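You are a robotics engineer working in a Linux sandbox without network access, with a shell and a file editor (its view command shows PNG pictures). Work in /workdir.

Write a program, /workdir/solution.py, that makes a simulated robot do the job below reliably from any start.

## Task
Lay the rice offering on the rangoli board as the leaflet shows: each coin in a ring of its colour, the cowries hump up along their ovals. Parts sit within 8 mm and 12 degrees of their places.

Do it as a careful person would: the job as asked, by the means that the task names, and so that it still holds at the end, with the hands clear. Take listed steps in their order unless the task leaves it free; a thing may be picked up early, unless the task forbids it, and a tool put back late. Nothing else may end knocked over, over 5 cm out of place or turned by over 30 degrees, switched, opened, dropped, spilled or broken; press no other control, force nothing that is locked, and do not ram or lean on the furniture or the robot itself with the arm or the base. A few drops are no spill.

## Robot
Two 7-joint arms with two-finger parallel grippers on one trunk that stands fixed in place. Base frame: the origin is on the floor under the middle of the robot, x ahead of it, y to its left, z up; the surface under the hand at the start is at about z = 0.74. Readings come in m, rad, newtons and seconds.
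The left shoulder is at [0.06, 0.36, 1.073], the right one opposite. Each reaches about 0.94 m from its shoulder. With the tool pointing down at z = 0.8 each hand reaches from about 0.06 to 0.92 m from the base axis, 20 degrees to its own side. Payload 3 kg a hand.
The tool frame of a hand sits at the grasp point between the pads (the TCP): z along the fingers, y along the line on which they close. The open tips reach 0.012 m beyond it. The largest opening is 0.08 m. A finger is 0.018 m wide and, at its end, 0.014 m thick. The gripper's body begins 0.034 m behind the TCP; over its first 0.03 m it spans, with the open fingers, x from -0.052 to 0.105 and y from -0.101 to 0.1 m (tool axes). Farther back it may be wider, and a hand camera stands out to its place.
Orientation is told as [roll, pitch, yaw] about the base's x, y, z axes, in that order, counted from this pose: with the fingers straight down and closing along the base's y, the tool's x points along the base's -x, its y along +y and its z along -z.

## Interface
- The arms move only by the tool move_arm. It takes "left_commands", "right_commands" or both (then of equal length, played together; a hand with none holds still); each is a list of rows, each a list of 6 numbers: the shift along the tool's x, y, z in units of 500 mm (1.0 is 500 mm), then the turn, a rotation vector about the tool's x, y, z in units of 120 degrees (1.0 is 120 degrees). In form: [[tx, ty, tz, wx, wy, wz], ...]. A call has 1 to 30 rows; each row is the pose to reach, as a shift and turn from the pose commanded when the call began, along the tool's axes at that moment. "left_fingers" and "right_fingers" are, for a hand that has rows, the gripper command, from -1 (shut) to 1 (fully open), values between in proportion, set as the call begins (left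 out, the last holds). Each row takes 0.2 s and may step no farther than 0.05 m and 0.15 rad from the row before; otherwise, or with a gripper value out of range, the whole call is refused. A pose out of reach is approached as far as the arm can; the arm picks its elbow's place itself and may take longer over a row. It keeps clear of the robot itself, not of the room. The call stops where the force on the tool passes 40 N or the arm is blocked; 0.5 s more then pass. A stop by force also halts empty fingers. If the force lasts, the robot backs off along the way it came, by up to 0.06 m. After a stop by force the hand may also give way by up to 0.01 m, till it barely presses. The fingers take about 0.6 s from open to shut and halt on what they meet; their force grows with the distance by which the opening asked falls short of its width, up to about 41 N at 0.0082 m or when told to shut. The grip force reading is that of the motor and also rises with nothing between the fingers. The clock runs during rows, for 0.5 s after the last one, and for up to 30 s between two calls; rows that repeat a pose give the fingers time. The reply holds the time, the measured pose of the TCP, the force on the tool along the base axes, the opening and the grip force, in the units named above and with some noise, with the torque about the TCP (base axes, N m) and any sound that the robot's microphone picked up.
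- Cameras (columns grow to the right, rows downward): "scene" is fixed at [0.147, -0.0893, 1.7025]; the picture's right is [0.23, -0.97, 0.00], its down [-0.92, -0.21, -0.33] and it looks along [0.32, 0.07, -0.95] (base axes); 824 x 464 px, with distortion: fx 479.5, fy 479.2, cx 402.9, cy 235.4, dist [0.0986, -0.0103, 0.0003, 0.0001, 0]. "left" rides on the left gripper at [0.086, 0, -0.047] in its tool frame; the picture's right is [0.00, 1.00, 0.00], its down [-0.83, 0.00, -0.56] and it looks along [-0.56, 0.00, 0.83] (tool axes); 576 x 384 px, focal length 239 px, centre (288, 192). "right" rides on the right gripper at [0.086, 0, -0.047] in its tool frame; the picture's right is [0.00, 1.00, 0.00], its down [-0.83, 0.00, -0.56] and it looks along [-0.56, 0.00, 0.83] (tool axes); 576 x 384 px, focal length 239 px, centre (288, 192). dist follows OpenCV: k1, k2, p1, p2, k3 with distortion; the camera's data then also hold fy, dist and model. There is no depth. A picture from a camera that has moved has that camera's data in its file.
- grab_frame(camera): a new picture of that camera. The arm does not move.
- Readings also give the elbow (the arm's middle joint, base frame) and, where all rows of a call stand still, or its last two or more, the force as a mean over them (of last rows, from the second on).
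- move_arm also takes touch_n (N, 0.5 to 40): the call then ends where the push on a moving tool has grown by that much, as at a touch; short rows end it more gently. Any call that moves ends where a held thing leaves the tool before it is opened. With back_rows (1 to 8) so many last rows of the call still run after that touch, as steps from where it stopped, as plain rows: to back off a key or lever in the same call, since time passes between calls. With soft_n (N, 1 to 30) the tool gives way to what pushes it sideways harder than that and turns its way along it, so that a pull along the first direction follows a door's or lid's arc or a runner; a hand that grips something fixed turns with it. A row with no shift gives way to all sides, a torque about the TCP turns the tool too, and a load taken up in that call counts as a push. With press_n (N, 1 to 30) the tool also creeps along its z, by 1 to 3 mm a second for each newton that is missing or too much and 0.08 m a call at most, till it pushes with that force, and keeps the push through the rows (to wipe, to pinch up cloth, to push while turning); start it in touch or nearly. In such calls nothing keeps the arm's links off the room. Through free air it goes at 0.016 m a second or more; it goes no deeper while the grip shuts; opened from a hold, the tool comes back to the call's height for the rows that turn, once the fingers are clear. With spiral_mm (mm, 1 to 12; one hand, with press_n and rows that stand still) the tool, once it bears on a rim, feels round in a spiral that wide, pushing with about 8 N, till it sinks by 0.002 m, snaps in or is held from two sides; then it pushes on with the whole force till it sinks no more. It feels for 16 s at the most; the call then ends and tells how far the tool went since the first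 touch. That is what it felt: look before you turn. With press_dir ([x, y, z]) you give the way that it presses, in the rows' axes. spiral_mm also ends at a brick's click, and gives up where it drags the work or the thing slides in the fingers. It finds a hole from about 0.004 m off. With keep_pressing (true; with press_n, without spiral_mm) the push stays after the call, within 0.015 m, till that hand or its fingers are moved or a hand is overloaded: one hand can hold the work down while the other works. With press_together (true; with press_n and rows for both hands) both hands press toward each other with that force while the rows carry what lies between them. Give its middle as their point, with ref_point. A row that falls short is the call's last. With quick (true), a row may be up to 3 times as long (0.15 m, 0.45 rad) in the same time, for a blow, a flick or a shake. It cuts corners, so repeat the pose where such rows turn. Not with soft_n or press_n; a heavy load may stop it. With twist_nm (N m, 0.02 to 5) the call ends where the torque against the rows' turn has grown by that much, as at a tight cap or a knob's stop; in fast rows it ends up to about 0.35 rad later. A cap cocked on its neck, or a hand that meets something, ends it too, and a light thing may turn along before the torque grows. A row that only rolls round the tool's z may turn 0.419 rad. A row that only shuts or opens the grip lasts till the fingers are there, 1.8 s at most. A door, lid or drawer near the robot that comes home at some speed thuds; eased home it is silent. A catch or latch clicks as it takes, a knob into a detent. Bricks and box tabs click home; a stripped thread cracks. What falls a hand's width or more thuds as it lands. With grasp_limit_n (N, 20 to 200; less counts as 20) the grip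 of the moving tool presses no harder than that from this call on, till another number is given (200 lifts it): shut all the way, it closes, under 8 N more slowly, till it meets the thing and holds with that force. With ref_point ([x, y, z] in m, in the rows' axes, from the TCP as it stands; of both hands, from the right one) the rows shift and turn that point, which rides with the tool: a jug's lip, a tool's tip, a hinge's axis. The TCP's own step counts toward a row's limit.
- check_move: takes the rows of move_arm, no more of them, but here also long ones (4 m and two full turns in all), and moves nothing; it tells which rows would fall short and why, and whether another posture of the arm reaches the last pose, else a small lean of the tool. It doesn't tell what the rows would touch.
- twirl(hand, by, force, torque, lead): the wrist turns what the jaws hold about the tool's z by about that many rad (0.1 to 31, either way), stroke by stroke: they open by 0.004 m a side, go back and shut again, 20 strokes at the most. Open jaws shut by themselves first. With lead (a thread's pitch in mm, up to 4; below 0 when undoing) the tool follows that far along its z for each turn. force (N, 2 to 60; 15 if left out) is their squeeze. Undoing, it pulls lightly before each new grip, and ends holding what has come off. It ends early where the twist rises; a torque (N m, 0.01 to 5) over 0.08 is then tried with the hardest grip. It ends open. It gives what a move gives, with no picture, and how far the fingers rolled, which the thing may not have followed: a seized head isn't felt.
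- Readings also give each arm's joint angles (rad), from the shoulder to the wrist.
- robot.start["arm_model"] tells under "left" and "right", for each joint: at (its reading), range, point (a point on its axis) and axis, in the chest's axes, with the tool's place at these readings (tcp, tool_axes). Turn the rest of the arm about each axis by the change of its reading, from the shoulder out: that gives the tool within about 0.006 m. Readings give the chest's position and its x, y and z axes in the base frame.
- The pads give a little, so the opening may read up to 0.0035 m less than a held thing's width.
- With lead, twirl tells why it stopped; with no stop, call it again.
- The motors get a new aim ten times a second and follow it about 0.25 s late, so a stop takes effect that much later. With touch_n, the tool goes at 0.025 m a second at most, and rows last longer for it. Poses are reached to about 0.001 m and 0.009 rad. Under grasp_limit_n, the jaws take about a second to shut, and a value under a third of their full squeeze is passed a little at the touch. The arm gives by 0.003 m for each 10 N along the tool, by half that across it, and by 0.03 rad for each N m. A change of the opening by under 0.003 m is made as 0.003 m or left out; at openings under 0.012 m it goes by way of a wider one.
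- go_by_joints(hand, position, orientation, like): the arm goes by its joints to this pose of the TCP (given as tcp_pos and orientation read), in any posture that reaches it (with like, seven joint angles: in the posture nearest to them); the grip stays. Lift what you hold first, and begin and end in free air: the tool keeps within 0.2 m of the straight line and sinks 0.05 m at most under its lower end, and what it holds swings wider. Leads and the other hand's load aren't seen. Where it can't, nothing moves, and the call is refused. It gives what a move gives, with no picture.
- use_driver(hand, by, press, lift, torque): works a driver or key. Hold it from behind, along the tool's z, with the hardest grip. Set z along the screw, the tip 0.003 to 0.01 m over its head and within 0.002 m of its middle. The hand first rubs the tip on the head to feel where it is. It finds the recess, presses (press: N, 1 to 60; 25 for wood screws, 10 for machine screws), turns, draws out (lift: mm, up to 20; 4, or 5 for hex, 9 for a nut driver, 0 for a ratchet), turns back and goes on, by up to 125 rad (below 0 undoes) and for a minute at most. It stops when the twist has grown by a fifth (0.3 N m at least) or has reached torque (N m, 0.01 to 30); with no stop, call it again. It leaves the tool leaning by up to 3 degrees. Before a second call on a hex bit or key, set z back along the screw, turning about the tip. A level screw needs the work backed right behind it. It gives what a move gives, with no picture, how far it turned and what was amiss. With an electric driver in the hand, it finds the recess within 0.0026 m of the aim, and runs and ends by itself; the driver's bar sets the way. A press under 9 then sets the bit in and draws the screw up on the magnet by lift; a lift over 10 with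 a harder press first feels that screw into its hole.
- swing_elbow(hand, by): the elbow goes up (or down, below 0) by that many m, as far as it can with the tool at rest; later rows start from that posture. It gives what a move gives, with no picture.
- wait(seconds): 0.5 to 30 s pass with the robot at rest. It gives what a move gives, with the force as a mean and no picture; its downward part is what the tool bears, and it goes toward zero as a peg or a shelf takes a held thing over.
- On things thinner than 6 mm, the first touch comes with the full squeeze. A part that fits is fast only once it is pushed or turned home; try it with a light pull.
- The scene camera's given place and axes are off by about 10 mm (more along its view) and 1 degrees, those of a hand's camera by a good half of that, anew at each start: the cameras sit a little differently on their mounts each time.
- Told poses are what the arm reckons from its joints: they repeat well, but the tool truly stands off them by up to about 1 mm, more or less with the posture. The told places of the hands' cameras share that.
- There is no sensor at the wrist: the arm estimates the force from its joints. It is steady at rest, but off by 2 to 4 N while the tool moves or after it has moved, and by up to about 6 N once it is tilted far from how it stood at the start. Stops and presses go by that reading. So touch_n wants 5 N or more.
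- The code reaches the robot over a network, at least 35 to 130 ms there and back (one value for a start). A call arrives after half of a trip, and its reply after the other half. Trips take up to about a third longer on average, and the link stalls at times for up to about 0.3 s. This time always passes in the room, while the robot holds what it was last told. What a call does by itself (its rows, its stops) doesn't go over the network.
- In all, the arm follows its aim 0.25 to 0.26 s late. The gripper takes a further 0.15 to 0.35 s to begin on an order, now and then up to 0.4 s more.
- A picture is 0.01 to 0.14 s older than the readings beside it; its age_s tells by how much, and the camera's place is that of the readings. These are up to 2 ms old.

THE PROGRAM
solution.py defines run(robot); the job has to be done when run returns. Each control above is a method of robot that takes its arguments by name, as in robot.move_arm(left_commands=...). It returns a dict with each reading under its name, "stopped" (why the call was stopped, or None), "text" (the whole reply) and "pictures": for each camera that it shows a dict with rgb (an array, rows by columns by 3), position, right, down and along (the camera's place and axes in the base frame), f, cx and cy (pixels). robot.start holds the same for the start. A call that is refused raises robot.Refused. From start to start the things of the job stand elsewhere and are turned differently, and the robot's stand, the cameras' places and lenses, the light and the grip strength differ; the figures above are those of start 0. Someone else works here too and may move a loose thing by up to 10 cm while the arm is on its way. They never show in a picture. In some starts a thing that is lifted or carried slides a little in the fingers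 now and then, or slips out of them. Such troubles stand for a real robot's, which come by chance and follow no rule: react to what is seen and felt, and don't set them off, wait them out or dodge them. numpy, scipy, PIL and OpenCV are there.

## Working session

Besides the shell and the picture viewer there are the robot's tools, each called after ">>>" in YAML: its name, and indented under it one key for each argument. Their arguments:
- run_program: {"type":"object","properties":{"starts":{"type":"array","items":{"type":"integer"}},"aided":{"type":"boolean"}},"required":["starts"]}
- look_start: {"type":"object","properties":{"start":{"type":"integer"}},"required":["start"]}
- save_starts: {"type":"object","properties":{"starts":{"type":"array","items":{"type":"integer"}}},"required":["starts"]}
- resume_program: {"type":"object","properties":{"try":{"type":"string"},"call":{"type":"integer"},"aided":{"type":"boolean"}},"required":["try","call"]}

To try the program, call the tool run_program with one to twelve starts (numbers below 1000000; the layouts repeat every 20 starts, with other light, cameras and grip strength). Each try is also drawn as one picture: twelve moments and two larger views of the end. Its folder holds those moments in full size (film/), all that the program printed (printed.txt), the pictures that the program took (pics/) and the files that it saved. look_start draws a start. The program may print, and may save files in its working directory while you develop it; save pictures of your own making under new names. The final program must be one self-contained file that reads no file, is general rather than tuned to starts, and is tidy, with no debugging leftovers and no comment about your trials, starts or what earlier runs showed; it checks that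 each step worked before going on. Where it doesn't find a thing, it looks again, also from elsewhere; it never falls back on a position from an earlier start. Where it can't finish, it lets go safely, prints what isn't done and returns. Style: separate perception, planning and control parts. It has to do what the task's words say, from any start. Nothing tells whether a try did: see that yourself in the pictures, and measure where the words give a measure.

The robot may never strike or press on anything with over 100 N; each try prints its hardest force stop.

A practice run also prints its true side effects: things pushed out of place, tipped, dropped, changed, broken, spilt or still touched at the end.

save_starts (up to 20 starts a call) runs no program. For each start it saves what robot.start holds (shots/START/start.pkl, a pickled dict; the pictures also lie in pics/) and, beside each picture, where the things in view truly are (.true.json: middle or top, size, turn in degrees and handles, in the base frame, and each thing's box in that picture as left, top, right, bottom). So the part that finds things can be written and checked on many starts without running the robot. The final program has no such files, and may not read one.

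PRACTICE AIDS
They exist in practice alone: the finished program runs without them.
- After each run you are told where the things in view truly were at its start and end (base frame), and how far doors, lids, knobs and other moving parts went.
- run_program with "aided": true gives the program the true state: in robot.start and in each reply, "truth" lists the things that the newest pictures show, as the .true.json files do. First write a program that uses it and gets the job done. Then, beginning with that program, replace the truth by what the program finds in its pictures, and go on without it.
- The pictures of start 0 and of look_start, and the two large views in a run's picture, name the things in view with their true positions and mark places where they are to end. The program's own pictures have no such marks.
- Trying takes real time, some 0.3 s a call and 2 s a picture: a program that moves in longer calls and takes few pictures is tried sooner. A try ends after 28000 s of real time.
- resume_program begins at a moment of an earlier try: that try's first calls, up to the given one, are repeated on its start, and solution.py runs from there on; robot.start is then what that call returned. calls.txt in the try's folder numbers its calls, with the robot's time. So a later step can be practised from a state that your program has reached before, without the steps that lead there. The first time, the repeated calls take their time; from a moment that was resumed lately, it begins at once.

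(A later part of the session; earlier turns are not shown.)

```bash
cd /workdir && sed -n 420,860p core.py
```

```text
    @property
    def seen(self):
        return self.score >= LOOKS[self.kind].least


def likeness(colour, kind, on_board):
    """From 0 to 1, how much each colour is the thing's own rather than that of its surroundings."""
    def distance(names):
        return np.min([np.linalg.norm((colour - np.float32(PALETTE[name][0])) / np.float32(PALETTE[name][1]), axis=-1)
                       for name in names], 0)

    look = LOOKS[kind]
    own, other = distance(look.colours), distance(look.rivals)
    if kind == "cowrie":   # its shaded side has the colour of the trays, which is no rival on the board
        own = np.where(on_board, np.minimum(own, distance(["tray"])), own)
        other = np.where(on_board, distance(set(look.rivals) - {"tray", "table"}), other)
    return np.clip(0.5 + (np.minimum(other, 4.0) - own) / 2.4, 0, 1).astype(np.float32)


def edge_field(colour, step):
    """Direction of the colour edges as a double-angle vector, about one long on a clear edge."""
    smooth = cv2.GaussianBlur(colour * np.float32([2, 2, 1]), (0, 0), max(0.6, 0.6 * MM / step))
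    gx, gy = (cv2.Sobel(smooth, -1, *order, scale=MM / step / 8) for order in ((1, 0), (0, 1)))
    xx, yy, xy = (gx * gx).sum(2), (gy * gy).sum(2), (gx * gy).sum(2)
    energy = xx + yy
    norm = 0.5 * energy + cv2.GaussianBlur(energy, (0, 0), max(1.5, 2 * MM / step)) + (0.035 * min(1, MM / step)) ** 2
    return np.dstack([(xx - yy) / norm, 2 * xy / norm])


def cast(view, points, z):
    """Where points fall on the plane at height z, along the camera's rays."""
    scale = (z - view.position[2]) / (points[..., 2:] - view.position[2])
    return view.position[:2] + (points[..., :2] - view.position[:2]) * scale


def relevel(view, kind, pose, z):
    """The pose at height z in which a thing shows at the same spot of the picture."""
    level = LOOKS[kind].level
    return np.r_[cast(view, pose[:3] + [0, 0, level], z + level), z, pose[3]]


def templates(outline, size, band):
    """Weights for a thing's colour (inside against around) and for the edges along its outline."""
    inside = np.zeros((2 * size + 1,) * 2, np.uint8)
    cv2.fillConvexPoly(inside, np.round((outline + size) * 16).astype(np.int32), 255, cv2.LINE_AA, 4)
    inside = inside.astype(np.float32) / 255
    around = cv2.dilate(inside, cv2.getStructuringElement(cv2.MORPH_ELLIPSE, (2 * band + 1,) * 2)) - inside
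    loop = resample(outline + size, 240)
    nx, ny = normals(loop).T
    rim = np.zeros(inside.shape + (2,), np.float32)
    np.add.at(rim, tuple(np.round(loop[:, ::-1]).astype(int).T), np.c_[nx * nx - ny * ny, 2 * nx * ny] / len(loop))
    return np.dstack([inside / inside.sum(), -around / around.sum()]), rim


def score_maps(view, kind, centre, half, step, yaws):
    """Agreement in colour and in outline for every yaw and every spot within half of centre; the spots."""
    look = LOOKS[kind]
    z = centre[2] + look.level
    shadows = [cast(view, posed(look.shape, np.r_[centre[:3], yaw]), z) - centre[:2] for yaw in yaws]
    outlines = [cv2.convexHull(np.float32(shadow / step))[:, 0] for shadow in shadows]
    band = max(3, round(3 * MM / step))
    size = int(max(np.abs(outline).max() for outline in outlines)) + band + 2
    ground = grid(centre, (round(half / step) + size) * step, step, z)
    colour = view.sample(view.colour, ground)
    known = np.float32(cv2.erode(view.sample(view.clear, ground), np.ones((5, 5))) > 0.99)
    like = 0.3 + (likeness(colour, kind, view.sample(view.on_board, ground) > 0.5) - 0.3) * known
    paint = view.sample(view.paint, ground) * (kind in COINS)   # a ring has the colour of its coin
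    like = np.dstack([np.minimum(like, 1 - 0.4 * paint), like * (1 - paint)])
    edges = edge_field(colour, step) * (known * (1 - paint))[..., None]
    maps = np.array([[cv2.matchTemplate(image, weights, cv2.TM_CCORR)
                      for image, weights in zip((like, edges), templates(outline, size, band))] for outline in outlines])
    return maps[:, 0], maps[:, 1], ground[size:-size, size:-size, :2]


def look_period(kind):
    """The turn after which a thing looks the same; 0 for round things."""
    return {"cowrie": 2 * np.pi, **dict.fromkeys(TRAYS, np.pi)}.get(kind, SYMMETRY.get(kind, 0))


def fit_thing(view, kind, guess, half):
    """The best match for a thing within half of a guessed pose, at that pose's height."""
    large = SIZES[kind].length > 30 * MM
    turn, fine_turn = (4 * DEG, 1 * DEG) if large else (9 * DEG, 1.5 * DEG)
    sweep = 16 * DEG if large else np.pi
    pose = guess
    for half, step, sweep, turn in ((half, (1.5 if large else 1) * MM, sweep, turn), (2.5 * MM, 0.5 * MM, turn, fine_turn)):
        turns = round(sweep / turn) if look_period(kind) else 0
        yaws = pose[3] + turn * np.arange(-turns, turns + 1)
        fill, rim, spots = score_maps(view, kind, pose, half, step, yaws)
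        total = 0.5 * fill + rim
        best = np.unravel_index(total.argmax(), total.shape)
        pose = np.r_[spots[best[1:]], pose[2], yaws[best[0]]]
    weight = np.maximum(total - total[best] + 0.05, 0)
    weight /= weight.sum()
    pose = np.r_[np.tensordot(weight.sum(0), spots), pose[2], weight.sum((1, 2)) @ yaws]
    return Thing(kind, pose, fill[best] + 0.5 * rim[best])


def candidates(view, kind, centre, half, count):
    """Rough poses of the spots within half of centre that look most like a thing."""
    length = SIZES[kind].length
    step, turn = (2 * MM, 30 * DEG) if length < 30 * MM else (3 * MM, 8 * DEG)
    yaws = np.arange(0, look_period(kind) or turn, turn)
    fill, rim, spots = score_maps(view, kind, centre, half, step, yaws)
    total = fill + 0.5 * rim
    best, best_yaw = total.max(0), yaws[total.argmax(0)]
    for _ in range(count):
        i = np.unravel_index(best.argmax(), best.shape)
        if best[i] < 0.3:
            return
        yield np.r_[spots[i], centre[2], best_yaw[i]]
        best[np.linalg.norm(spots - spots[i], axis=2) < max(15 * MM, 0.7 * length)] = 0


def triangulate(views, things):
    """The height at which two views of a part agree, and by how much they then still differ."""
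    z = things[0].pose[2]
    low, high = (np.subtract(*(relevel(view, thing.kind, thing.pose, level)[:2] for view, thing in zip(views, things)))
                 for level in (z, z + MM))
    slope = high - low
    rise = -(low @ slope) / (slope @ slope)
    return z + rise * MM, np.linalg.norm(low + rise * slope)


# ---- what is known of the table

@dataclass
class Block:
    """An upright body; with a wall, only its rim."""
    pose: np.ndarray
    size: Size
    wall: float = 0.0

    @property
    def top(self):
        return self.pose[2] + self.size.height

    def distance(self, xy):
        """Horizontal distance of points from the body, below 0 inside."""
        size = self.size
        q = np.abs((xy - self.pose[:2]) @ turn2(self.pose[3])) - [size.length, size.width] + size.radius
        d = np.linalg.norm(np.maximum(q, 0), axis=-1) + np.minimum(q.max(-1), 0) - size.radius
        return np.maximum(d, -d - self.wall) if self.wall else d


def block_of(thing):
    return Block(thing.pose, SIZES[thing.kind])


def overlap(a, b):
    """Whether two things would take up the same room."""
    return (abs(a.pose[2] - b.pose[2]) < 20 * MM and {a.kind, b.kind} not in ({"leaf", "cup"}, {"leaf", "blossom"})
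            and min(block_of(a).distance(b.pose[:2]), block_of(b).distance(a.pose[:2])) < 3 * MM)


@dataclass
class Scene:
    board: np.ndarray
    trays: list = field(default_factory=list)
    rests: list = field(default_factory=list)
    loose: list = field(default_factory=list)     # parts that are still to be laid
    laid: dict = field(default_factory=dict)      # Place: part
    doubts: list = field(default_factory=list)    # parts that a close look did not bear out

    LEAFLET_FOOT, LEAFLET_HALF, LEAFLET_LEAN = 148 * MM, 270 * MM, 30 * DEG   # its room behind the board's middle

    def __post_init__(self):
        self.leaflet = self.board[:2] + [self.LEAFLET_FOOT, 0]

    @property
    def table(self):
        return self.board[2] - BOARD_THICK

    def goal(self, place):
        return np.r_[posed(np.array([[place.x, place.y, place.z]]), self.board)[0], self.board[3] + place.yaw]

    def supports(self):
        """The bodies on which a part may lie."""
        blocks = [Block(at_height(self.board, self.table), Size(BOARD_HALF, BOARD_HALF, 0, BOARD_THICK))]
        for tray in self.trays:
            size = SIZES[tray.kind]
            blocks.append(Block(tray.pose, Size(size.length, size.width, size.radius, TRAY_FLOOR)))
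        return blocks + self.rests + [block_of(part) for part in self.laid.values() if part.kind in ("stool", "leaf")]

    def obstacles(self, without=None):
        rims = [Block(tray.pose, SIZES[tray.kind], TRAY_WALL) for tray in self.trays]
        parts = [block_of(part) for part in self.loose + list(self.laid.values()) if part is not without]
        return self.supports() + rims + parts

    def levels(self, xy):
        """Heights of all that may carry a part at this spot."""
        return [self.table] + [block.top for block in self.supports() if block.distance(xy) < 0]

    def settle(self, view, kind, pose):
        """A pose from one view, moved along the camera's ray to the first support that it meets."""
        for z in sorted({block.top for block in self.supports()}, reverse=True):
            moved = relevel(view, kind, pose, z)
            if z in self.levels(moved[:2]):
                return moved
        return relevel(view, kind, pose, self.table)

    def survey(self, view):
        """Bring the trays and the loose parts below the camera up to date."""
        centre, half = np.r_[view.position[:2] + [50 * MM, 0], self.table + 15 * MM], 200 * MM
        new_tray = self.find_tray(view, centre)
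        found = self.find_parts(view, centre, half)
        if new_tray:
            self.add_rests(view, new_tray, found)
            found = self.find_parts(view, centre, half)

        def in_sight(part):
            rim = posed(oval(20 * MM, 20 * MM, 8), part.pose)[None]
            return np.abs(part.pose[:2] - centre[:2]).max() < half - 20 * MM and view.sample(view.clear, rim).min() > 0.99

        for part, tray in itertools.product(found, self.trays):
            if part.kind not in SYMMETRY and block_of(tray).distance(part.pose[:2]) < 0:
                part.pose[3] = tray.pose[3]   # a round part is taken to lie square with its tray
        self.loose = found + [part for part in self.loose
                              if not in_sight(part) and not any(overlap(part, other) for other in found)]

    def find_tray(self, view, centre):
        """Note the tray below the camera, and return it if it was not known to stand there."""
        fits = [fit_thing(view, kind, pose, 6 * MM) for kind in TRAYS
                for pose in candidates(view, kind, at_height(centre, self.table), 120 * MM, 1)]
        tray = max(fits, key=lambda fit: fit.score, default=None)
        if tray is None or not tray.seen or any(apart(tray.pose, known.pose) < 15 * MM for known in self.trays):
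            return None
        self.trays = [tray] + [known for known in self.trays if apart(tray.pose, known.pose) > 150 * MM]
        return tray

    def add_rests(self, view, tray, parts):
        inside = block_of(tray).distance
        self.rests = [rest for rest in self.rests if inside(rest.pose[:2]) > 0]
        for part in parts:
            if part.kind in RESTS and inside(part.pose[:2]) < 0:
                size, shift = RESTS[part.kind]
                pose = relevel(view, part.kind, part.pose, self.table + TRAY_FLOOR + size.height)
                pose[:3] += np.r_[shift * heading(pose[3]), -size.height]
                self.rests.append(Block(pose, size))

    def find_parts(self, view, centre, half):
        wanted = [place.kind for place in LEAFLET_STEPS if place not in self.laid]
        fits = [fit_thing(view, kind, self.settle(view, kind, pose), 5 * MM) for kind in dict.fromkeys(wanted)
                for pose in candidates(view, kind, centre, half, 2 * [place.kind for place in LEAFLET_STEPS].count(kind) + 1)
                if pose[0] < self.leaflet[0] or abs(pose[1] - self.leaflet[1]) > self.LEAFLET_HALF]
        found = []
        for fit in sorted(fits, key=lambda fit: -fit.score):
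            if fit.seen and not any(overlap(fit, other) for other in found + list(self.laid.values())):
                found.append(fit)
        return found

    def part_for(self, place):
        """Of the most credible loose parts of its kind, the one nearest to the place; or None."""
        def credit(part):
            return part.score - 0.3 * sum(doubt.kind == part.kind and apart(doubt.pose, part.pose) < 12 * MM
                                          for doubt in self.doubts)

        wanted = sum(other.kind == place.kind and other not in self.laid for other in LEAFLET_STEPS)
        parts = sorted((part for part in self.loose if part.kind == place.kind and credit(part) > 0), key=credit)
        return min(parts[-wanted:], key=lambda part: apart(part.pose, self.goal(place)), default=None)

    def move_board(self, board):
        """The board stands elsewhere: what lies on it has gone along."""
        for part in self.laid.values():
            part.pose = moved_along(part.pose, self.board, board)
        self.board = board


# ====================================================================================== planning

@dataclass(frozen=True)
class Grip:
    """A way to hold a part. turn: the hand's yaw against the part's (None: any). depth: the fingertips'
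    height over the part's underside, and slack how much higher they may stay. shift: along the part."""
    width: float
    depth: float
    slack: float
    turn: float = None
    shift: float = 0.0
    cost: float = 0.0
    soft: bool = False


COIN_GRIP = Grip(31 * MM, -1.5 * MM, 2.2 * MM)
GRIPS = {
    "gold coin": [COIN_GRIP],
    "silver coin": [COIN_GRIP],
    "cowrie": [Grip(21.3 * MM, 1.5 * MM, 3 * MM, turn=0.0), Grip(30.6 * MM, 1.5 * MM, 2 * MM, turn=np.pi / 2, cost=3)],
    "stool": [Grip(55.8 * MM, 17 * MM, 8 * MM, turn=0.0)],
    "leaf": [Grip(58.5 * MM, -3.5 * MM, 4.2 * MM, turn=0.0, shift=shift * MM, cost=cost)
             for shift, cost in ((-20, 0), (-32, 2), (-10, 4))],
    "cup": [Grip(39.2 * MM, 9 * MM, 8 * MM)],
    "blossom": [Grip(26 * MM, 1.5 * MM, 3 * MM, soft=True)],
}
SHOULDERS = {"left": (0.06, 0.36), "right": (0.06, -0.36)}
EASY_REACH, FULL_REACH, WRIST = 0.785, 0.83, 0.21   # horizontally from shoulder to wrist; wrist over fingertips
YAW_RANGE = (-185 * DEG, 112 * DEG)
LEANS = np.array([0, -6, -12, -18]) * DEG
RELEASE = 10 * MM                                    # by how much the fingers open to let go
BLOCKED = 100                                        # cost of a grasp for which no room is seen


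def hand_body(width, gap):
    """Points of the hand's underside about its fingertips, with the fingers anywhere from width to gap."""
    def ticks(low, high, step):
        return np.linspace(low, high, int((high - low) / step) + 2)

    points = [(x, y, -46 * MM) for x in ticks(-52 * MM, 105 * MM, 12 * MM) for y in ticks(-0.101, 0.101, 12 * MM)]
    for rise in np.array([0, 5, 10, 20, 33]) * MM:
        half, thick = (np.interp(rise + 2 * MM, FINGER[:, 0], FINGER[:, i]) for i in (1, 2))
        points += [(x, side * y, -rise) for x in ticks(-half, half, 4.5 * MM)
                   for y in ticks(width / 2, gap / 2 + thick, 4.5 * MM) for side in (-1, 1)]
    return np.array(points)


def lowest(scene, body, poses, margin, without=None):
    """The least fingertip height at which the body keeps a sideways margin from all things at these poses."""
    cloud = np.vstack([body @ tool_axes(pose).T + [pose[0], pose[1], 0] for pose in poses])
    behind = cloud[:, :2] - scene.leaflet
    on_leaflet = np.abs(behind[:, 1]) < scene.LEAFLET_HALF + margin
    ground = scene.table + np.maximum(behind[:, 0] + margin, 0) / np.tan(scene.LEAFLET_LEAN) * on_leaflet
    for block in scene.obstacles(without):
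        ground = np.where(block.distance(cloud[:, :2]) < margin, np.maximum(ground, block.top), ground)
    return (ground - cloud[:, 2]).max()


def passing_height(scene, body, start, end, without=None):
    """The fingertip height at which the hand and its load pass safely from start to end."""
    return lowest(scene, body, [start, *way_between(start, end, 15 * MM, 0.2)], 10 * MM, without) + 18 * MM


@dataclass
class Transfer:
    """One hand's way of taking a part to a goal pose."""
    side: str
    grip: Grip
    opening: float
    pick: np.ndarray
    put: np.ndarray
    goal: np.ndarray
    cost: float
    touch_down: bool = False


def holding_poses(part, goal, grip):
    """Yaw of the hand at the part and at the goal, with the cost of that choice."""
    period = SYMMETRY.get(part.kind, np.pi / 4)
    least_turn = wrap(goal[3] - part.pose[3], period)
    if grip.turn is None:
        yaws = np.arange(-12, 8) * 15 * DEG
    else:
        yaws = wrap(part.pose[3] + grip.turn, np.pi) + np.array([-np.pi, 0, np.pi])
    for yaw, turn in itertools.product(yaws, least_turn + period * np.arange(-4, 5)):
        if YAW_RANGE[0] < min(yaw, yaw + turn) and max(yaw, yaw + turn) < YAW_RANGE[1]:
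            easy = np.pi / 2 if grip.soft or part.kind == "leaf" else 0.0
            yield yaw, yaw + turn, abs(turn) + 0.5 * abs(yaw + turn - easy)


def outline_transfers(part, goal, cost):
    """All ways to take a part to a goal that seem within reach, before obstacles are considered."""
    for grip in GRIPS[part.kind]:
        for (pick_yaw, put_yaw, turn_cost), lean in itertools.product(holding_poses(part, goal, grip), LEANS):
            part_yaw = part.pose[3] + put_yaw - pick_yaw
            pick = hand_pose(part.pose[:2] + grip.shift * heading(part.pose[3]), part.pose[2] + grip.depth, pick_yaw, lean)
            put = hand_pose(goal[:2] + grip.shift * heading(part_yaw), goal[2] + grip.depth, put_yaw, lean)
            for side, shoulder in SHOULDERS.items():
                reach = max(apart(pose[:2] + WRIST * np.sin(lean) * heading(pose[3]), shoulder) for pose in (pick, put))
                effort = cost + grip.cost + turn_cost - lean / (3 * DEG) + reach + max(reach - EASY_REACH, 0) / (3 * MM)
                if reach < FULL_REACH:
                    for play, play_cost in ((14.5 * MM, 0), (8 * MM, 4)):
                        yield Transfer(side, grip, grip.width + play, pick.copy(), put.copy(),
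                                       np.r_[goal[:3], part_yaw], effort + play_cost)


def fit_in(scene, part, transfer):
    """Raise the fingertips as far as what lies round the part and its goal demands, and add the cost of that."""
    grip, pick, put = transfer.grip, transfer.pick, transfer.put

    def room(pose, body, slack):
        choices = []
        for margin, cost in ((4 * MM, 0), (2 * MM, 3), (0.5 * MM, 11)):
            rise = max(lowest(scene, body, [pose], margin, without=part) + 0.4 * MM - pose[2], 0)
            choices.append((cost + 6 * rise / slack, rise) if rise < slack else (BLOCKED + rise / MM, 0))
            if rise < 0.01 * MM:
                break
        return min(choices)

    corner = -FINGER[0, 1] * np.sin(pick[4])   # by so much a leaning finger's corner lies under its tip
    pick_cost, rise = room(pick, hand_body(grip.width + 6 * MM, transfer.opening), grip.slack + corner)
    pick[2] += rise
    put[2] = max(put[2] + rise, transfer.goal[2] + 0.4 * MM + corner)
    put_cost, rise = room(put, hand_body(grip.width, grip.width + RELEASE), 3 * MM)
    put[2] += rise
    transfer.touch_down = grip.depth < 0 and pick[2] > part.pose[2]
    transfer.cost += pick_cost + put_cost


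def plan_transfers(scene, part, place, side, setbacks):
    """Transfers toward a place, the best first. While the board's middle is free, a part may be set down
    there for another grip or for the other hand. setbacks are hand poses at which a grasp has failed."""
    goal = scene.goal(place)
    options = list(outline_transfers(part, goal, 0))
    if place.kind in COINS + ("cowrie",) and apart(part.pose, scene.board) > 20 * MM and not any(
            other.kind == "stool" for other in scene.laid):
        options += outline_transfers(part, np.r_[scene.board[:3], goal[3]], 30)
    beside = part.pose[1] - scene.board[1]
    if abs(beside) > BOARD_HALF:
        side = "left" if beside > 0 else "right"
    for option in options:
        option.cost += 8 * (option.side != side)
        option.cost += 12 * sum(apart(pose, option.pick) < 8 * MM and abs(wrap(pose[3] - option.pick[3], np.pi)) < 25 * DEG
                                for pose in setbacks)
    queue = [(option.cost, i, False) for i, option in enumerate(options)]
    heapq.heapify(queue)
    while queue:
        _, i, fitted = heapq.heappop(queue)
        if fitted:
            yield options[i]
        else:
            fit_in(scene, part, options[i])
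            heapq.heappush(queue, (options[i].cost, i, True))


def loaded_body(part, transfer):
    """Points of the hand together with the underside of the part that it holds."""
    size = SIZES[part.kind]
    underside = posed(np.vstack([rounded_box(size), grid((0, 0), size.length, 8 * MM, 0)[..., :2].reshape(-1, 2)
                                 * [0.7, 0.7 * size.width / size.length]]), part.pose)
    load = (underside - transfer.pick[:3]) @ tool_axes(transfer.pick)
    return np.vstack([hand_body(transfer.grip.width, transfer.grip.width), load])


def survey_pose(scene, xy):
    return camera_at(np.add(xy, [-70 * MM, 0]), scene.board[2] + 0.27, 0, 20 * DEG)


def calibration_poses(scene, sign):
    """Views of the board from different sides and heights; the last looks down beside it."""
    middle, z = scene.board[:2], scene.board[2]
    poses = [camera_at(middle - back * heading(yaw), z + height, yaw)
             for yaw, back, height in ((0, 0.125, 0.26), (-sign * 80 * DEG, 0.11, 0.22), (sign * 45 * DEG, 0.11, 0.17))]
```

```bash
cd /workdir && sed -n 860,1300p core.py
```

```text
             for yaw, back, height in ((0, 0.125, 0.26), (-sign * 80 * DEG, 0.11, 0.22), (sign * 45 * DEG, 0.11, 0.17))]
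    return poses + [survey_pose(scene, middle + [0, sign * 0.26])]


def look_down_pose(scene, part, yaw):
    """The hand pose in which the camera looks nearly straight down on a part."""
    size, angle = SIZES[part.kind], yaw - part.pose[3]
    back = 18 * MM + max(size.length * abs(np.cos(angle)), size.width * abs(np.sin(angle)))
    return camera_at(part.pose[:2] - back * heading(yaw), max(scene.board[2] - 5 * MM, part.pose[2]) + 137 * MM, yaw)


# ======================================================================================= control

class Arm:
    ROWS_PER_CALL = 22

    def __init__(self, robot, side):
        self.robot, self.side = robot, side
        self.mount, self.white = np.zeros(6), None
        self.read(robot.start)

    def read(self, reply):
        roll, pitch, yaw = reply[f"{self.side}_orientation"]
        self.pose = np.r_[reply[f"{self.side}_tcp_pos"], wrap(yaw + 45 * DEG) - 45 * DEG, pitch, roll]
        self.pose[:3] += FINGERTIP * tool_axes(self.pose)[:, 2]
        self.gap = reply[f"{self.side}_finger_gap"]
        self.squeeze = reply[f"{self.side}_grip_force"]
        self.stopped = reply.get("stopped")

    @property
    def dropped(self):
        return "left the tool" in (self.stopped or "")

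    def rows(self, poses):
        here, rows = tool_axes(self.pose), []
        for pose in poses:
            there = tool_axes(pose)
            shift = here.T @ (pose[:3] - self.pose[:3] - FINGERTIP * (there[:, 2] - here[:, 2]))
            rows.append(np.r_[shift / 0.5, Rotation.from_matrix(here.T @ there).as_rotvec() / (120 * DEG)].tolist())
        return rows

    def send(self, rows, gap=None, **options):
        options[f"{self.side}_commands"] = rows
        if gap is not None:
            options[f"{self.side}_fingers"] = float(np.clip(gap / 0.04 - 1, -1, 1))
        self.read(self.robot.move_arm(**options))

    def move(self, pose, step=40 * MM, gap=None, **options):
        """Go straight to a pose; True if nothing stopped the hand."""
        way = way_between(self.pose, pose, step, 0.13)
        for first in range(0, len(way), self.ROWS_PER_CALL):
            if first and np.linalg.norm(self.pose[:3] - way[first - 1, :3]) > 8 * MM:
                return False
            self.send(self.rows(way[first:first + self.ROWS_PER_CALL]), gap, **options)
            if self.stopped:
                return False
        return True

    def is_at(self, pose):
        return np.linalg.norm(self.pose[:3] - pose[:3]) < 2.5 * MM and abs(self.pose[3] - pose[3]) < 3 * DEG

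    def reaches(self, *poses):
        legs = zip((self.pose, *poses), poses)
        way = np.vstack([way_between(start, end, 0.3, 1.0) for start, end in legs])
        return "every row is in reach" in self.robot.check_move(**{f"{self.side}_commands": self.rows(way)})["text"]

    def feel_down(self, pose, step=2.5 * MM):
        """Sink slowly to a pose, but no farther than to a touch; True if there was one.
        The force reading is rough, so a touch counts only when it comes again at the same height."""
        for _ in range(4):
            before = self.pose[2]
            if self.move(pose, step, touch_n=6) or not self.stopped or self.dropped:
                return False
            if before - self.pose[2] < 0.7 * MM:
                break
        return True

    def set_gap(self, gap, limit=20, rows=1):
        self.send([[0.0] * 6] * rows, gap, grasp_limit_n=limit)

    def open_to(self, gap):
        for _ in range(3):
            if self.gap < gap - 3 * MM:
                self.set_gap(gap)

    def grasp(self, grip):
        """Close on a part; True if the fingers then hold something of its width."""
        if grip.soft:
            return any(self.pinch(grip.width, spare) for spare in (1.6 * MM, 1.3 * MM))
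        self.set_gap(0)
        return self.holds(grip)

    def holds(self, grip):
        return not self.dropped and abs(self.gap - grip.width) < 3.5 * MM

    def pinch(self, width, spare):
        """Hold a soft part without driving the jaws into it. They reach an opening only to about a
        millimetre, so they are set anew until they stand just clear of it, then closed by their least step."""
        aim = ask = width + spare
        for attempt in range(16):
            self.open_to(width + (7 + 4 * (attempt * 0.618 % 1)) * MM)
            self.set_gap(ask, limit=200 if attempt % 3 == 0 else 20, rows=3)
            if -0.35 * MM < self.gap - aim < (0.35 + 0.03 * attempt) * MM:
                self.set_gap(self.gap - 2.7 * MM, rows=4)
                return self.squeeze > 0.3
            ask = np.clip(ask + 0.6 * (aim - self.gap), aim - 0.4 * MM, aim + 0.6 * MM)
        return False

    def view(self):
        return View(self.robot.grab_frame(camera=self.side)["pictures"][self.side], self.gap, self.mount)


# ========================================================================= the job, step by step

class Unfinished(Exception):
    """The job cannot go on."""


class Offering:
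    ATTEMPTS = 10
    LOOK_GAP = 70 * MM
    TRAVEL_HEIGHT = 75 * MM   # of the empty hand's fingertips over the board

    def __init__(self, robot):
        self.arms = {side: Arm(robot, side) for side in ("right", "left")}
        self.arm = self.scene = self.held = None
        self.setbacks = []

    def do_all(self):
        self.get_bearings()
        for place in LEAFLET_STEPS:
            self.lay(place)
        for _ in range(2):
            disturbed = self.review()
            if not disturbed:
                return
            for place in disturbed:
                self.scene.loose.append(self.scene.laid.pop(place))
                self.lay(place)

    def missing(self):
        return [place.name for place in LEAFLET_STEPS if self.scene is None or place not in self.scene.laid]

    # ---- getting about

    def travel(self, pose, gap=LOOK_GAP, low=False):
        """Take the empty hand up, across and down to a pose, or to as near above it as is safe."""
        arm, level = self.arm, 0.0
        if self.scene:
            level = passing_height(self.scene, hand_body(0, max(gap, arm.gap)), arm.pose, pose)
            if not low:
                level = max(level, self.scene.board[2] + self.TRAVEL_HEIGHT)
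        if arm.pose[2] < level - 3 * MM:
            arm.move(at_height(arm.pose, level), 25 * MM)
        return arm.move(at_height(pose, max(pose[2], level)), gap=gap)

    def park(self):
        self.travel(hand_pose((0.42, np.sign(SHOULDERS[self.arm.side][1]) * 0.45), TABLE_ABOUT + 0.25))

    def use(self, side):
        """Go on with this hand, with the other one out of its way."""
        if self.arm is not self.arms[side]:
            self.arm = next(arm for arm in self.arms.values() if arm.side != side)
            self.park()
            self.arm = self.arms[side]

    def use_nearer(self, xy):
        distance = {side: apart(xy, shoulder) for side, shoulder in SHOULDERS.items()}
        if distance[self.arm.side] > min(distance.values()) + 0.1:
            self.use(min(distance, key=distance.get))

    def look(self):
        return self.arm.view().prepare(self.arm.white, self.scene.board)

    def survey(self, xy):
        self.use_nearer(xy)
        self.travel(survey_pose(self.scene, xy), gap=0.08)
        self.scene.survey(self.look())

    # ---- finding the board and calibrating the cameras on it

    def get_bearings(self):
        self.use("right")
        self.scene = Scene(at_height(self.find_board(), TABLE_ABOUT + BOARD_THICK))
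        self.feel_board()
        for side in self.arms:
            self.use(side)
            self.calibrate_camera()

    def find_board(self):
        heights = TABLE_ABOUT + BOARD_THICK + np.arange(-24, 25, 8) * MM
        for xy in ((0.48, -0.05), (0.45, -0.25), (0.45, 0.12), (0.58, -0.05)):
            self.travel(hand_pose(xy, TABLE_ABOUT + 0.31, 0, 15 * DEG), gap=0.08)
            score, board = spot_board(self.arm.view(), np.add(xy, [0.07, 0]), 0.25, heights, np.arange(-135, -45, 3) * DEG)
            if score > 0.3:
                return board
        raise Unfinished("the board was not found")

    def feel_board(self):
        """Take the board's height from a light touch on its bare middle."""
        above = hand_pose(self.scene.board, self.scene.board[2] + 30 * MM)
        self.travel(above, gap=20 * MM)
        if not self.arm.feel_down(at_height(above, above[2] - 55 * MM), 2 * MM):
            raise Unfinished("the board was not felt where it was seen")
        self.scene.board[2] = self.arm.pose[2]

    def calibrate_camera(self):
        """Fit the working camera's mount and white on the board, and survey the tray on its side."""
        arm, scene = self.arm, self.scene
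        for _ in range(3):
            views = []
            for pose in calibration_poses(scene, np.sign(SHOULDERS[arm.side][1])):
                self.travel(pose, gap=0.08)
                views.append(arm.view())
            heights, yaws = scene.board[2] + np.arange(-24, 25, 6) * MM, scene.board[3] + np.arange(-6, 7, 2) * DEG
            boards = [fit_board(view, spot_board(view, scene.board, 45 * MM, heights, yaws)[1], 10 * MM)[0] for view in views[:-1]]
            mount, board = calibrate(views[:-1], boards, scene.board[2])
            views[-1].set_mount(mount)
            aside = fit_board(views[-1], spot_board(views[-1], board, 12 * MM, board[2:3], board[3] + np.arange(-2, 3) * DEG)[1])[0]
            arm.mount, board = calibrate(views, [board] * len(boards) + [aside], board[2])
            if min(fit_board(view, board)[1] for view in views) > 0.5:
                scene.board = orient_board(views[:-1], board)
                scene.leaflet = board[:2] + [scene.LEAFLET_FOOT, 0]
                arm.white = paint_colour(views[:-1], scene.board, WHITE_SPOTS)
                scene.survey(views[-1].prepare(arm.white, scene.board))
                return
            arm.mount = np.zeros(6)
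            scene.board = at_height(self.find_board(), scene.board[2])
        raise Unfinished(f"the {arm.side} camera could not be calibrated on the board")

    def follow_board(self, view):
        """If a view shows that the board has been moved, find it anew; True if so."""
        scene = self.scene
        board, share = fit_board(view, scene.board)
        if share > 0.3 and apart(board, scene.board) < 4 * MM:
            return False
        rough = spot_board(view, scene.board, 0.11, scene.board[2:3], scene.board[3] + np.arange(-30, 31, 2) * DEG)[1]
        board, new_share = fit_board(view, rough)
        if new_share < 0.4 or apart(board, scene.board) < 4 * MM:
            return False
        scene.move_board(board)
        return True

    # ---- one step of the leaflet

    def lay(self, place):
        scene, corrections = self.scene, 0
        for _ in range(self.ATTEMPTS):
            part = scene.part_for(place) or self.search(place)
            first = next(plan_transfers(scene, part, place, self.arm.side, self.setbacks), None)
            if first is None:
                raise Unfinished(f"the {place.name} is out of reach")
            self.use(first.side)
            if not self.inspect(part, first):
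                scene.loose.remove(part)
                scene.doubts.append(part)
                self.survey(part.pose[:2])
                continue
            tolerance = AIMED_FIT if corrections < 2 else ALLOWED_FIT
            if self.accept(part, place, tolerance):
                return
            corrections += apart(part.pose, scene.goal(place)) < 15 * MM
            if not self.transfer(part, place):
                scene.loose.remove(part)
                self.survey(self.arm.pose[:2])
            elif self.check(part) and self.accept(part, place, tolerance):
                return
        raise Unfinished(f"the {place.name} could not be laid")

    def accept(self, part, place, tolerance):
        if np.any(misfit(part.kind, part.pose, self.scene.goal(place)) > tolerance):
            return False
        self.scene.loose.remove(part)
        self.scene.laid[place] = part
        return True

    def search(self, place):
        """Look over the trays, the board and the table round them until a part for the place shows."""
        for offset in ((0, 0.26), (0, -0.26), (0, 0), (-0.12, 0.14), (-0.12, -0.14), (0.05, 0.36), (0.05, -0.36),
                       (-0.12, 0.36), (-0.12, -0.36)):
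            self.survey(self.scene.board[:2] + offset)
            part = self.scene.part_for(place)
            if part:
                return part
        raise Unfinished(f"no {place.kind} was found")

    def inspect(self, part, transfer):
        """Measure a part from above and again with the fingers over it; False if it is not there."""
        scene, views, fits = self.scene, [], []
        for close in (False, True):
            if close:
                over = part.pose[:2] + transfer.grip.shift * heading(part.pose[3])
                self.travel(hand_pose(over, block_of(part).top + 23 * MM, *transfer.pick[3:5]), low=True)
            else:
                self.travel(look_down_pose(scene, part, transfer.pick[3]))
            views.append(self.look())
            fits.append(fit_thing(views[-1], part.kind, part.pose, 16 * MM))
            if not fits[-1].seen:
                return False
            part.pose = fits[-1].pose
        z, mismatch = triangulate(views, fits)
        level = min(scene.levels(fits[0].pose[:2]), key=lambda level: abs(level - z))
        z = level if abs(level - z) < 5 * MM else max(z, scene.table)
        first, second = (fit_thing(view, part.kind, relevel(view, part.kind, fit.pose, z), 3 * MM).pose
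                         for view, fit in zip(views, fits))
        second[3] = first[3] + wrap(second[3] - first[3], np.pi)
        part.pose = (first + second) / 2
        return mismatch < 5 * MM

    def check(self, part):
        """Look at a part that has just been set down; False if it does not show there."""
        self.travel(at_height(self.arm.pose, part.pose[2] + 65 * MM))
        fit = fit_thing(self.look(), part.kind, part.pose, 12 * MM)
        if fit.seen:
            part.pose = fit.pose
        return fit.seen

    def transfer(self, part, place):
        """Pick a part up and set it down at or toward its place; False if it was not held to the end."""
        for transfer in itertools.islice(plan_transfers(self.scene, part, place, self.arm.side, self.setbacks), 40):
            self.use(transfer.side)
            if self.arm.reaches(transfer.pick, transfer.put):
                return self.pick_up(part, transfer) and self.carry(part, transfer) and self.set_down(part, transfer)
        raise Unfinished(f"the {place.name} is out of reach")

    def pick_up(self, part, transfer):
        arm, pick = self.arm, transfer.pick
        self.travel(at_height(pick, block_of(part).top + 15 * MM), transfer.opening, low=apart(arm.pose, pick) < 30 * MM)
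        if transfer.touch_down:
            touched = arm.feel_down(at_height(pick, pick[2] - 2 * MM), 1.5 * MM)
            if abs(arm.pose[2] - pick[2]) < 2.5 * MM:
                arm.move(at_height(arm.pose, arm.pose[2] + 0.4 * MM) if touched else pick)
        else:
            arm.feel_down(pick)
        if arm.is_at(pick):
            if arm.grasp(transfer.grip):
                self.held = transfer
                return True
            arm.open_to(transfer.opening)
        self.setbacks.append(pick)
        return False

    def carry(self, part, transfer):
        arm, scene, body = self.arm, self.scene, loaded_body(part, transfer)
        for _ in range(3):
            level = passing_height(scene, body, arm.pose, transfer.put, without=part)
            for pose, step in ((at_height(arm.pose, level), 20 * MM), (at_height(transfer.put, level), 30 * MM)):
                if not arm.move(pose, step) or not arm.holds(transfer.grip):
                    self.let_go()
                    return False
            view, board = self.look(), scene.board
            if not self.follow_board(view):
                break
            transfer.put, transfer.goal = (moved_along(pose, board, scene.board) for pose in (transfer.put, transfer.goal))
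        if part.kind == "leaf":
            self.aim_leaf(view, part, transfer)
        return True

    def aim_leaf(self, view, leaf, transfer):
        """Allow for how the leaf really lies in the fingers, since it is hard to take from the stool again."""
        expected = at_height(transfer.goal, self.arm.pose[2] - min(transfer.pick[2] - leaf.pose[2], 0))
        fit = fit_thing(view, "leaf", expected, 12 * MM)
        if fit.seen:
            transfer.put = moved_along(transfer.put, fit.pose, transfer.goal)
            self.arm.move(at_height(transfer.put, self.arm.pose[2]))

    def set_down(self, part, transfer):
        arm = self.arm
        arm.feel_down(transfer.put, 2 * MM)
        arm.open_to(min(transfer.grip.width + RELEASE, 0.08))
        self.held, part.pose = None, transfer.goal
        return True

    def let_go(self):
        """Put down gently whatever the hand still holds, and open it."""
        arm, transfer = self.arm, self.held
        if transfer and arm.holds(transfer.grip):
            z = max(self.scene.levels(arm.pose[:2])) + max(transfer.put[2] - transfer.goal[2], 0)
            arm.feel_down(at_height(arm.pose, z), 2 * MM)
            arm.open_to(transfer.grip.width + RELEASE)
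        self.held = None

    # ---- the end

    def review(self):
        """The places whose part no longer shows there. Stool and leaf are judged by what they carry."""
        self.travel(survey_pose(self.scene, self.scene.board[:2]), gap=0.08)
        view = self.look()
        if self.follow_board(view):
            view = self.look()
        fits = {place: fit_thing(view, place.kind, self.scene.goal(place), 12 * MM)
                for place in LEAFLET_STEPS if place.kind not in ("stool", "leaf")}
        return [place for place, fit in fits.items()
                if not fit.seen or np.any(misfit(fit.kind, fit.pose, self.scene.goal(place)) > ALLOWED_FIT)]

    def finish(self):
        if self.arm:
            self.let_go()
            self.park()


def run(robot):
    job = Offering(robot)
    try:
        job.do_all()
    except (Unfinished, robot.Refused) as trouble:
        print(f"Stopped: {trouble}.")
    finally:
        job.finish()
    missing = job.missing()
    print("Not done: " + ", ".join(missing) + "." if missing else "The offering is laid.")
```

```bash
cd /workdir && cat dev_tail.py ev.py dv.py ed.py mk.sh; ls; ls runs | tail -40
```

```text
# ================= DEV ONLY
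import sys as _sys, pickle as _pk, time as _tm, traceback as _tb
_log = None; _meta = []; _T = {}; _S = dict(clock=0)
_KIND = {'gold': 'gold coin', 'silver': 'silver coin', 'cowrie': 'cowrie', 'stool': 'stool', 'betel': 'leaf', 'cup': 'cup', 'blossom': 'blossom', 'board': 'board', 'shell tray': 'shell tray', 'flower tray': 'flower tray', 'leaflet': 'leaflet'}
def _L(*a): print('%4d' % _S['clock'], *a, file=_log); _log.flush()
def _p(p): return '(%.1f %.1f %.1f %.0f%s)' % (*(np.array(p[:3]) * 1e3), p[3] / DEG, ' lean%.0f' % (p[4] / DEG) if len(p) > 4 and abs(p[4]) > .03 else '')
def _truth(kind, p):
    T = [t for t in _S.get('truth') or [] if t['kind'] == kind]
    if not T: return ''
    t = min(T, key=lambda t: apart(t['centre'], p)); e = (np.array(p[:2]) - t['centre'][:2]) * 1e3
    y = ' dyaw %.0f' % (wrap(p[3] - t['yaw'] * DEG, SYMMETRY.get(kind, np.pi)) / DEG) if kind in SYMMETRY or kind in TRAYS + ('board',) else ''
    return '| err %.1f %.1f z%.0f%s%s' % (*e, t['foot_top_z'][0] * 1e3, y, ' TILT %d' % t['tilt'] if t['tilt'] > 8 else '')
class _Robot:
    def __init__(s, r): s.r = r; s.start = r.start; s.Refused = r.Refused; s.n = 0
    def move_arm(s, **k):
        r = s.r.move_arm(**k); s.n += 1; _S['clock'] = r['clock']; h = 'left' if 'left_commands' in k else 'right'
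        if r['stopped']: _L('     stop', r['stopped'][-400:][:130].split('hand)')[-1][:42], 'z%.1f' % (r[h + '_tcp_pos'][2] * 1e3 - 12), 'F', r[h + '_contact_force'])
        return r
    def check_move(s, **k):
        r = s.r.check_move(**k); s.n += 1
        if 'every row is in reach' not in r['text']: _L('     unreach', r['text'][:200].replace('\n', '|'))
        return r
    def grab_frame(s, camera):
        r = s.r.grab_frame(camera=camera); s.n += 1; t = r.get('truth'); t = t['things'] if isinstance(t, dict) else t
        for x in t or []: x['kind'] = [v for k, v in _KIND.items() if k in x['name']][0]
        _S['truth'] = t; j = _S['job']; a = j.arms[camera]
        _meta.append(dict(call=s.n, hand=camera, truth=t, gap=a.gap, pose=a.pose.copy(), mount=a.mount.copy(), white=a.white, tag=[f.name for f in _tb.extract_stack() if f.name not in ('look', 'view', 'grab_frame', 'w')][-1], board=None if j.scene is None else j.scene.board.copy(), fits=[]))
        return r
def _wrap(owner, name, after=None, before=None):
    f = getattr(owner, name) if not isinstance(owner, dict) else owner[name]
    def w(*a, **k):
        if before: before(*a, **k)
        r = f(*a, **k)
        if after: after(r, *a, **k)
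        return r
    if isinstance(owner, dict): owner[name] = w
    else: setattr(owner, name, w)
def _fit(r, view, kind, guess, half):
    if half > 8 * MM:
        _meta[-1]['fits'].append((kind, guess.copy(), half, r.pose.copy(), r.score))
        _L('   fit %s #%d %s %s %.2f%s' % (_meta[-1]['tag'], _meta[-1]['call'], kind, _p(r.pose), r.score, '' if r.seen else ' UNSEEN'), _truth(kind, r.pose))
_wrap(globals(), 'fit_thing', _fit)
_wrap(globals(), 'triangulate', lambda r, *a: _L('   tri z %.1f mismatch %.1f' % (r[0] * 1e3, r[1] * 1e3)))
_wrap(globals(), 'fit_board', lambda r, v, b, *a: _meta[-1]['tag'] in ('carry', 'review') and _L('   board share %.2f shift %.1f' % (r[1], apart(r[0], b) * 1e3)))
_wrap(Scene, 'survey', lambda r, s, v: _L(' SURVEY #%d' % _meta[-1]['call'], *['%s%s%.2f%s;' % (p.kind[:6], _p(p.pose), p.score, _truth(p.kind, p.pose)) for p in s.trays + s.loose]))
_wrap(Offering, '__init__', lambda r, j, rb: _S.update(job=j))
_wrap(Offering, 'lay', before=lambda j, p: _L('==', p.name, _p(j.scene.goal(p))))
_wrap(Offering, 'calibrate_camera', lambda r, j: _L('CAL', j.arm.side, _p(j.scene.board), _truth('board', j.scene.board), np.round(j.arm.mount[:3] * 1e3)))
_wrap(Offering, 'inspect', lambda r, j, p, t: _L('  inspect', r, _p(p.pose), _truth(p.kind, p.pose)))
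_wrap(Offering, 'pick_up', lambda r, j, p, t: _L('  pick', r or 'FAILED', _p(j.arm.pose), 'gap %.1f %.1fN' % (j.arm.gap * 1e3, j.arm.squeeze)),
      lambda j, p, t: _L('  plan', t.side, _p(t.pick), _p(t.put), 'open %.0f cost %.1f' % (t.opening * 1e3, t.cost), 'touchdown' * bool(t.touch_down)))
_wrap(Offering, 'carry', lambda r, j, p, t: _L('  carry', r or 'LOST', _p(j.arm.pose), 'gap %.1f %.1fN' % (j.arm.gap * 1e3, j.arm.squeeze)))
_wrap(Offering, 'set_down', lambda r, j, p, t: _L('  put', _p(j.arm.pose), 'gap %.1f' % (j.arm.gap * 1e3)))
_wrap(Offering, 'accept', lambda r, j, p, pl, tol: (r or apart(p.pose, j.scene.goal(pl)) < .02) and _L('  accept' if r else '  REJECT', np.round(misfit(p.kind, p.pose, j.scene.goal(pl)) / [MM, DEG], 1)))
_wrap(Arm, 'set_gap', lambda r, a, gap, limit=20, rows=1: rows > 1 and _L('     ask %.1f (%d) -> %.1f %.1fN' % (gap * 1e3, limit, a.gap * 1e3, a.squeeze)))
_wrap(Arm, 'move', lambda r, a, pose, *x, **k: r and not a.is_at(pose) and _L('     short', _p(pose), _p(a.pose)))
_run = run
def run(robot):
    global _log
    _log = open('log.txt', 'w'); t0 = _tm.process_time(); rb = _Robot(robot)
    try: _run(rb)
    except Exception: _L(_tb.format_exc()); print('CRASH', _tb.format_exc()[-300:])
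    _L('END calls', rb.n, 'cpu %.0f' % (_tm.process_time() - t0), 'missing', _S['job'].missing())
    _pk.dump(_meta, open('meta.pkl', 'wb'))
"""summary of dev runs: last true pose of each part against its place, and unusual events"""
import sys,glob,pickle,re,numpy as np
from core import *
for d in sorted(sum([glob.glob('/workdir/runs/%s_*'%a) for a in sys.argv[1:]],[])):
    L=open(d+'/log.txt').read().split('\n'); o=''
    try:
        m=pickle.load(open(d+'/meta.pkl','rb')); T=m[-1]['truth']
        if T:
            B=[t for t in T if t['kind']=='board'][0]; sc=Scene(np.r_[B['centre'][:2],.76,B['yaw']*DEG]); worst=[]
            for pl in LEAFLET_STEPS:
                g=sc.goal(pl); X=[t for t in T if t['kind']==pl.kind]
                if not X: worst.append((99,0,0,pl.name)); continue
                t=min(X,key=lambda t:apart(t['centre'],g)); e=misfit(pl.kind,np.r_[t['centre'][:2],g[2],t['yaw']*DEG],g)/[MM,DEG]; worst.append((*e,t['tilt'],pl.name))
            o='max %.1fmm (%s) %.1fdeg tilt %.0f'%(max(worst)[0],max(worst)[3],max(w[1] for w in worst),max(w[2] for w in worst))
    except Exception as e: o='no meta '+repr(e)
    ev=[l.split()[0]+':'+k for l in L for k in('FAILED','LOST','UNSEEN','REJECT','inspect False','TILT','unreach','short','Traceback','passed its limit','touchdown') if k in l and not(k=='TILT' and 'SURVEY' in l)]
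    print(d.split('/')[-1],o,'|',L[-2][:90] if len(L)>1 else '','|',' '.join(ev[:24]))
"""dev helpers for runs made with dev_tail.py"""
from core import *; import pickle,glob,json,ds
def load(d):
    m=pickle.load(open(d+'/meta.pkl','rb'))
    fs=sorted((f[:-4] for f in glob.glob(d+'/pics/*.png') if '/000_' not in f),key=lambda f:int(f.split('/')[-1].split('_')[0]))
    for x,f in zip(m,fs): x['file']=f
    return m
def view(x,m=None):
    if x['white'] is None or x['tag']=='calibrate_camera': y=[y for y in m if y['hand']==x['hand'] and y['white'] is not None][0]; x={**x,'white':y['white'],'mount':y['mount'],'board':y['board']}
    return View(ds.pic(x['file']),x['gap'],x['mount']).prepare(x['white'],x['board'])
def at(m,call): return [x for x in m if x['call']==call][0]
def show(v,things=(),scale=2,colour=(255,0,0)):
    im=cv2.resize(np.clip(v.rgb,0,255).astype(np.uint8),None,fx=scale,fy=scale,interpolation=cv2.INTER_CUBIC)
    for kind,pose in things:
        h=cv2.convexHull(np.float32((v.project(posed(LOOKS[kind].shape,pose))+.5)*scale-.5)); cv2.polylines(im,[np.round(h*16).astype(np.int32)],True,colour,1,cv2.LINE_AA,4)
    return im
def crop(v,p,size=.05,n=200,z=None):
    g=grid(p,size,2*size/n,p[2] if z is None else z); return np.clip(v.sample(v.rgb,g),0,255).astype(np.uint8)[:n,:n]
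def sub(*pairs,path='/workdir/core.py'):
    s=open(path).read()
    for a,b in zip(pairs[::2],pairs[1::2]):
        assert s.count(a)==1,(s.count(a),a)
        s=s.replace(a,b)
    open(path,'w').write(s)
#!/bin/bash
cd /workdir; cat core.py dev_tail.py $1 > solution.py; python -c "import solution"
__pycache__
bl.py
cal.pkl
collect_tail.py
core.py
dev_tail.py
ds.py
dv.py
ed.py
ev.py
geo.py
gp.py
lib0.py
lib1.py
mk.sh
o1.txt
o2.txt
p1.py
p2.py
p3.py
pics
res.pkl
res8.pkl
runs
shots
solution.py
start0
t.py
t1.py
t10.py
t11.py
t2.py
t3.py
t4.py
t5.py
t6.py
t7.py
t8.py
t9.py
v
white.pkl
010_start0
010_start3
011_start0
011_start21
011_start3
012_start21
013_start21
014_start0
014_start21
014_start3
015_start0
015_start21
015_start3
016_start22
016_start6
017_start40
017_start41
017_start43
017_start44
017_start48
017_start49
017_start52
017_start53
017_start55
017_start59
018_start6
019_start60
019_start66
020_start61
020_start62
020_start63
020_start64
020_start65
020_start67
020_start68
020_start69
020_start70
020_start71
020_start72
020_start73
```

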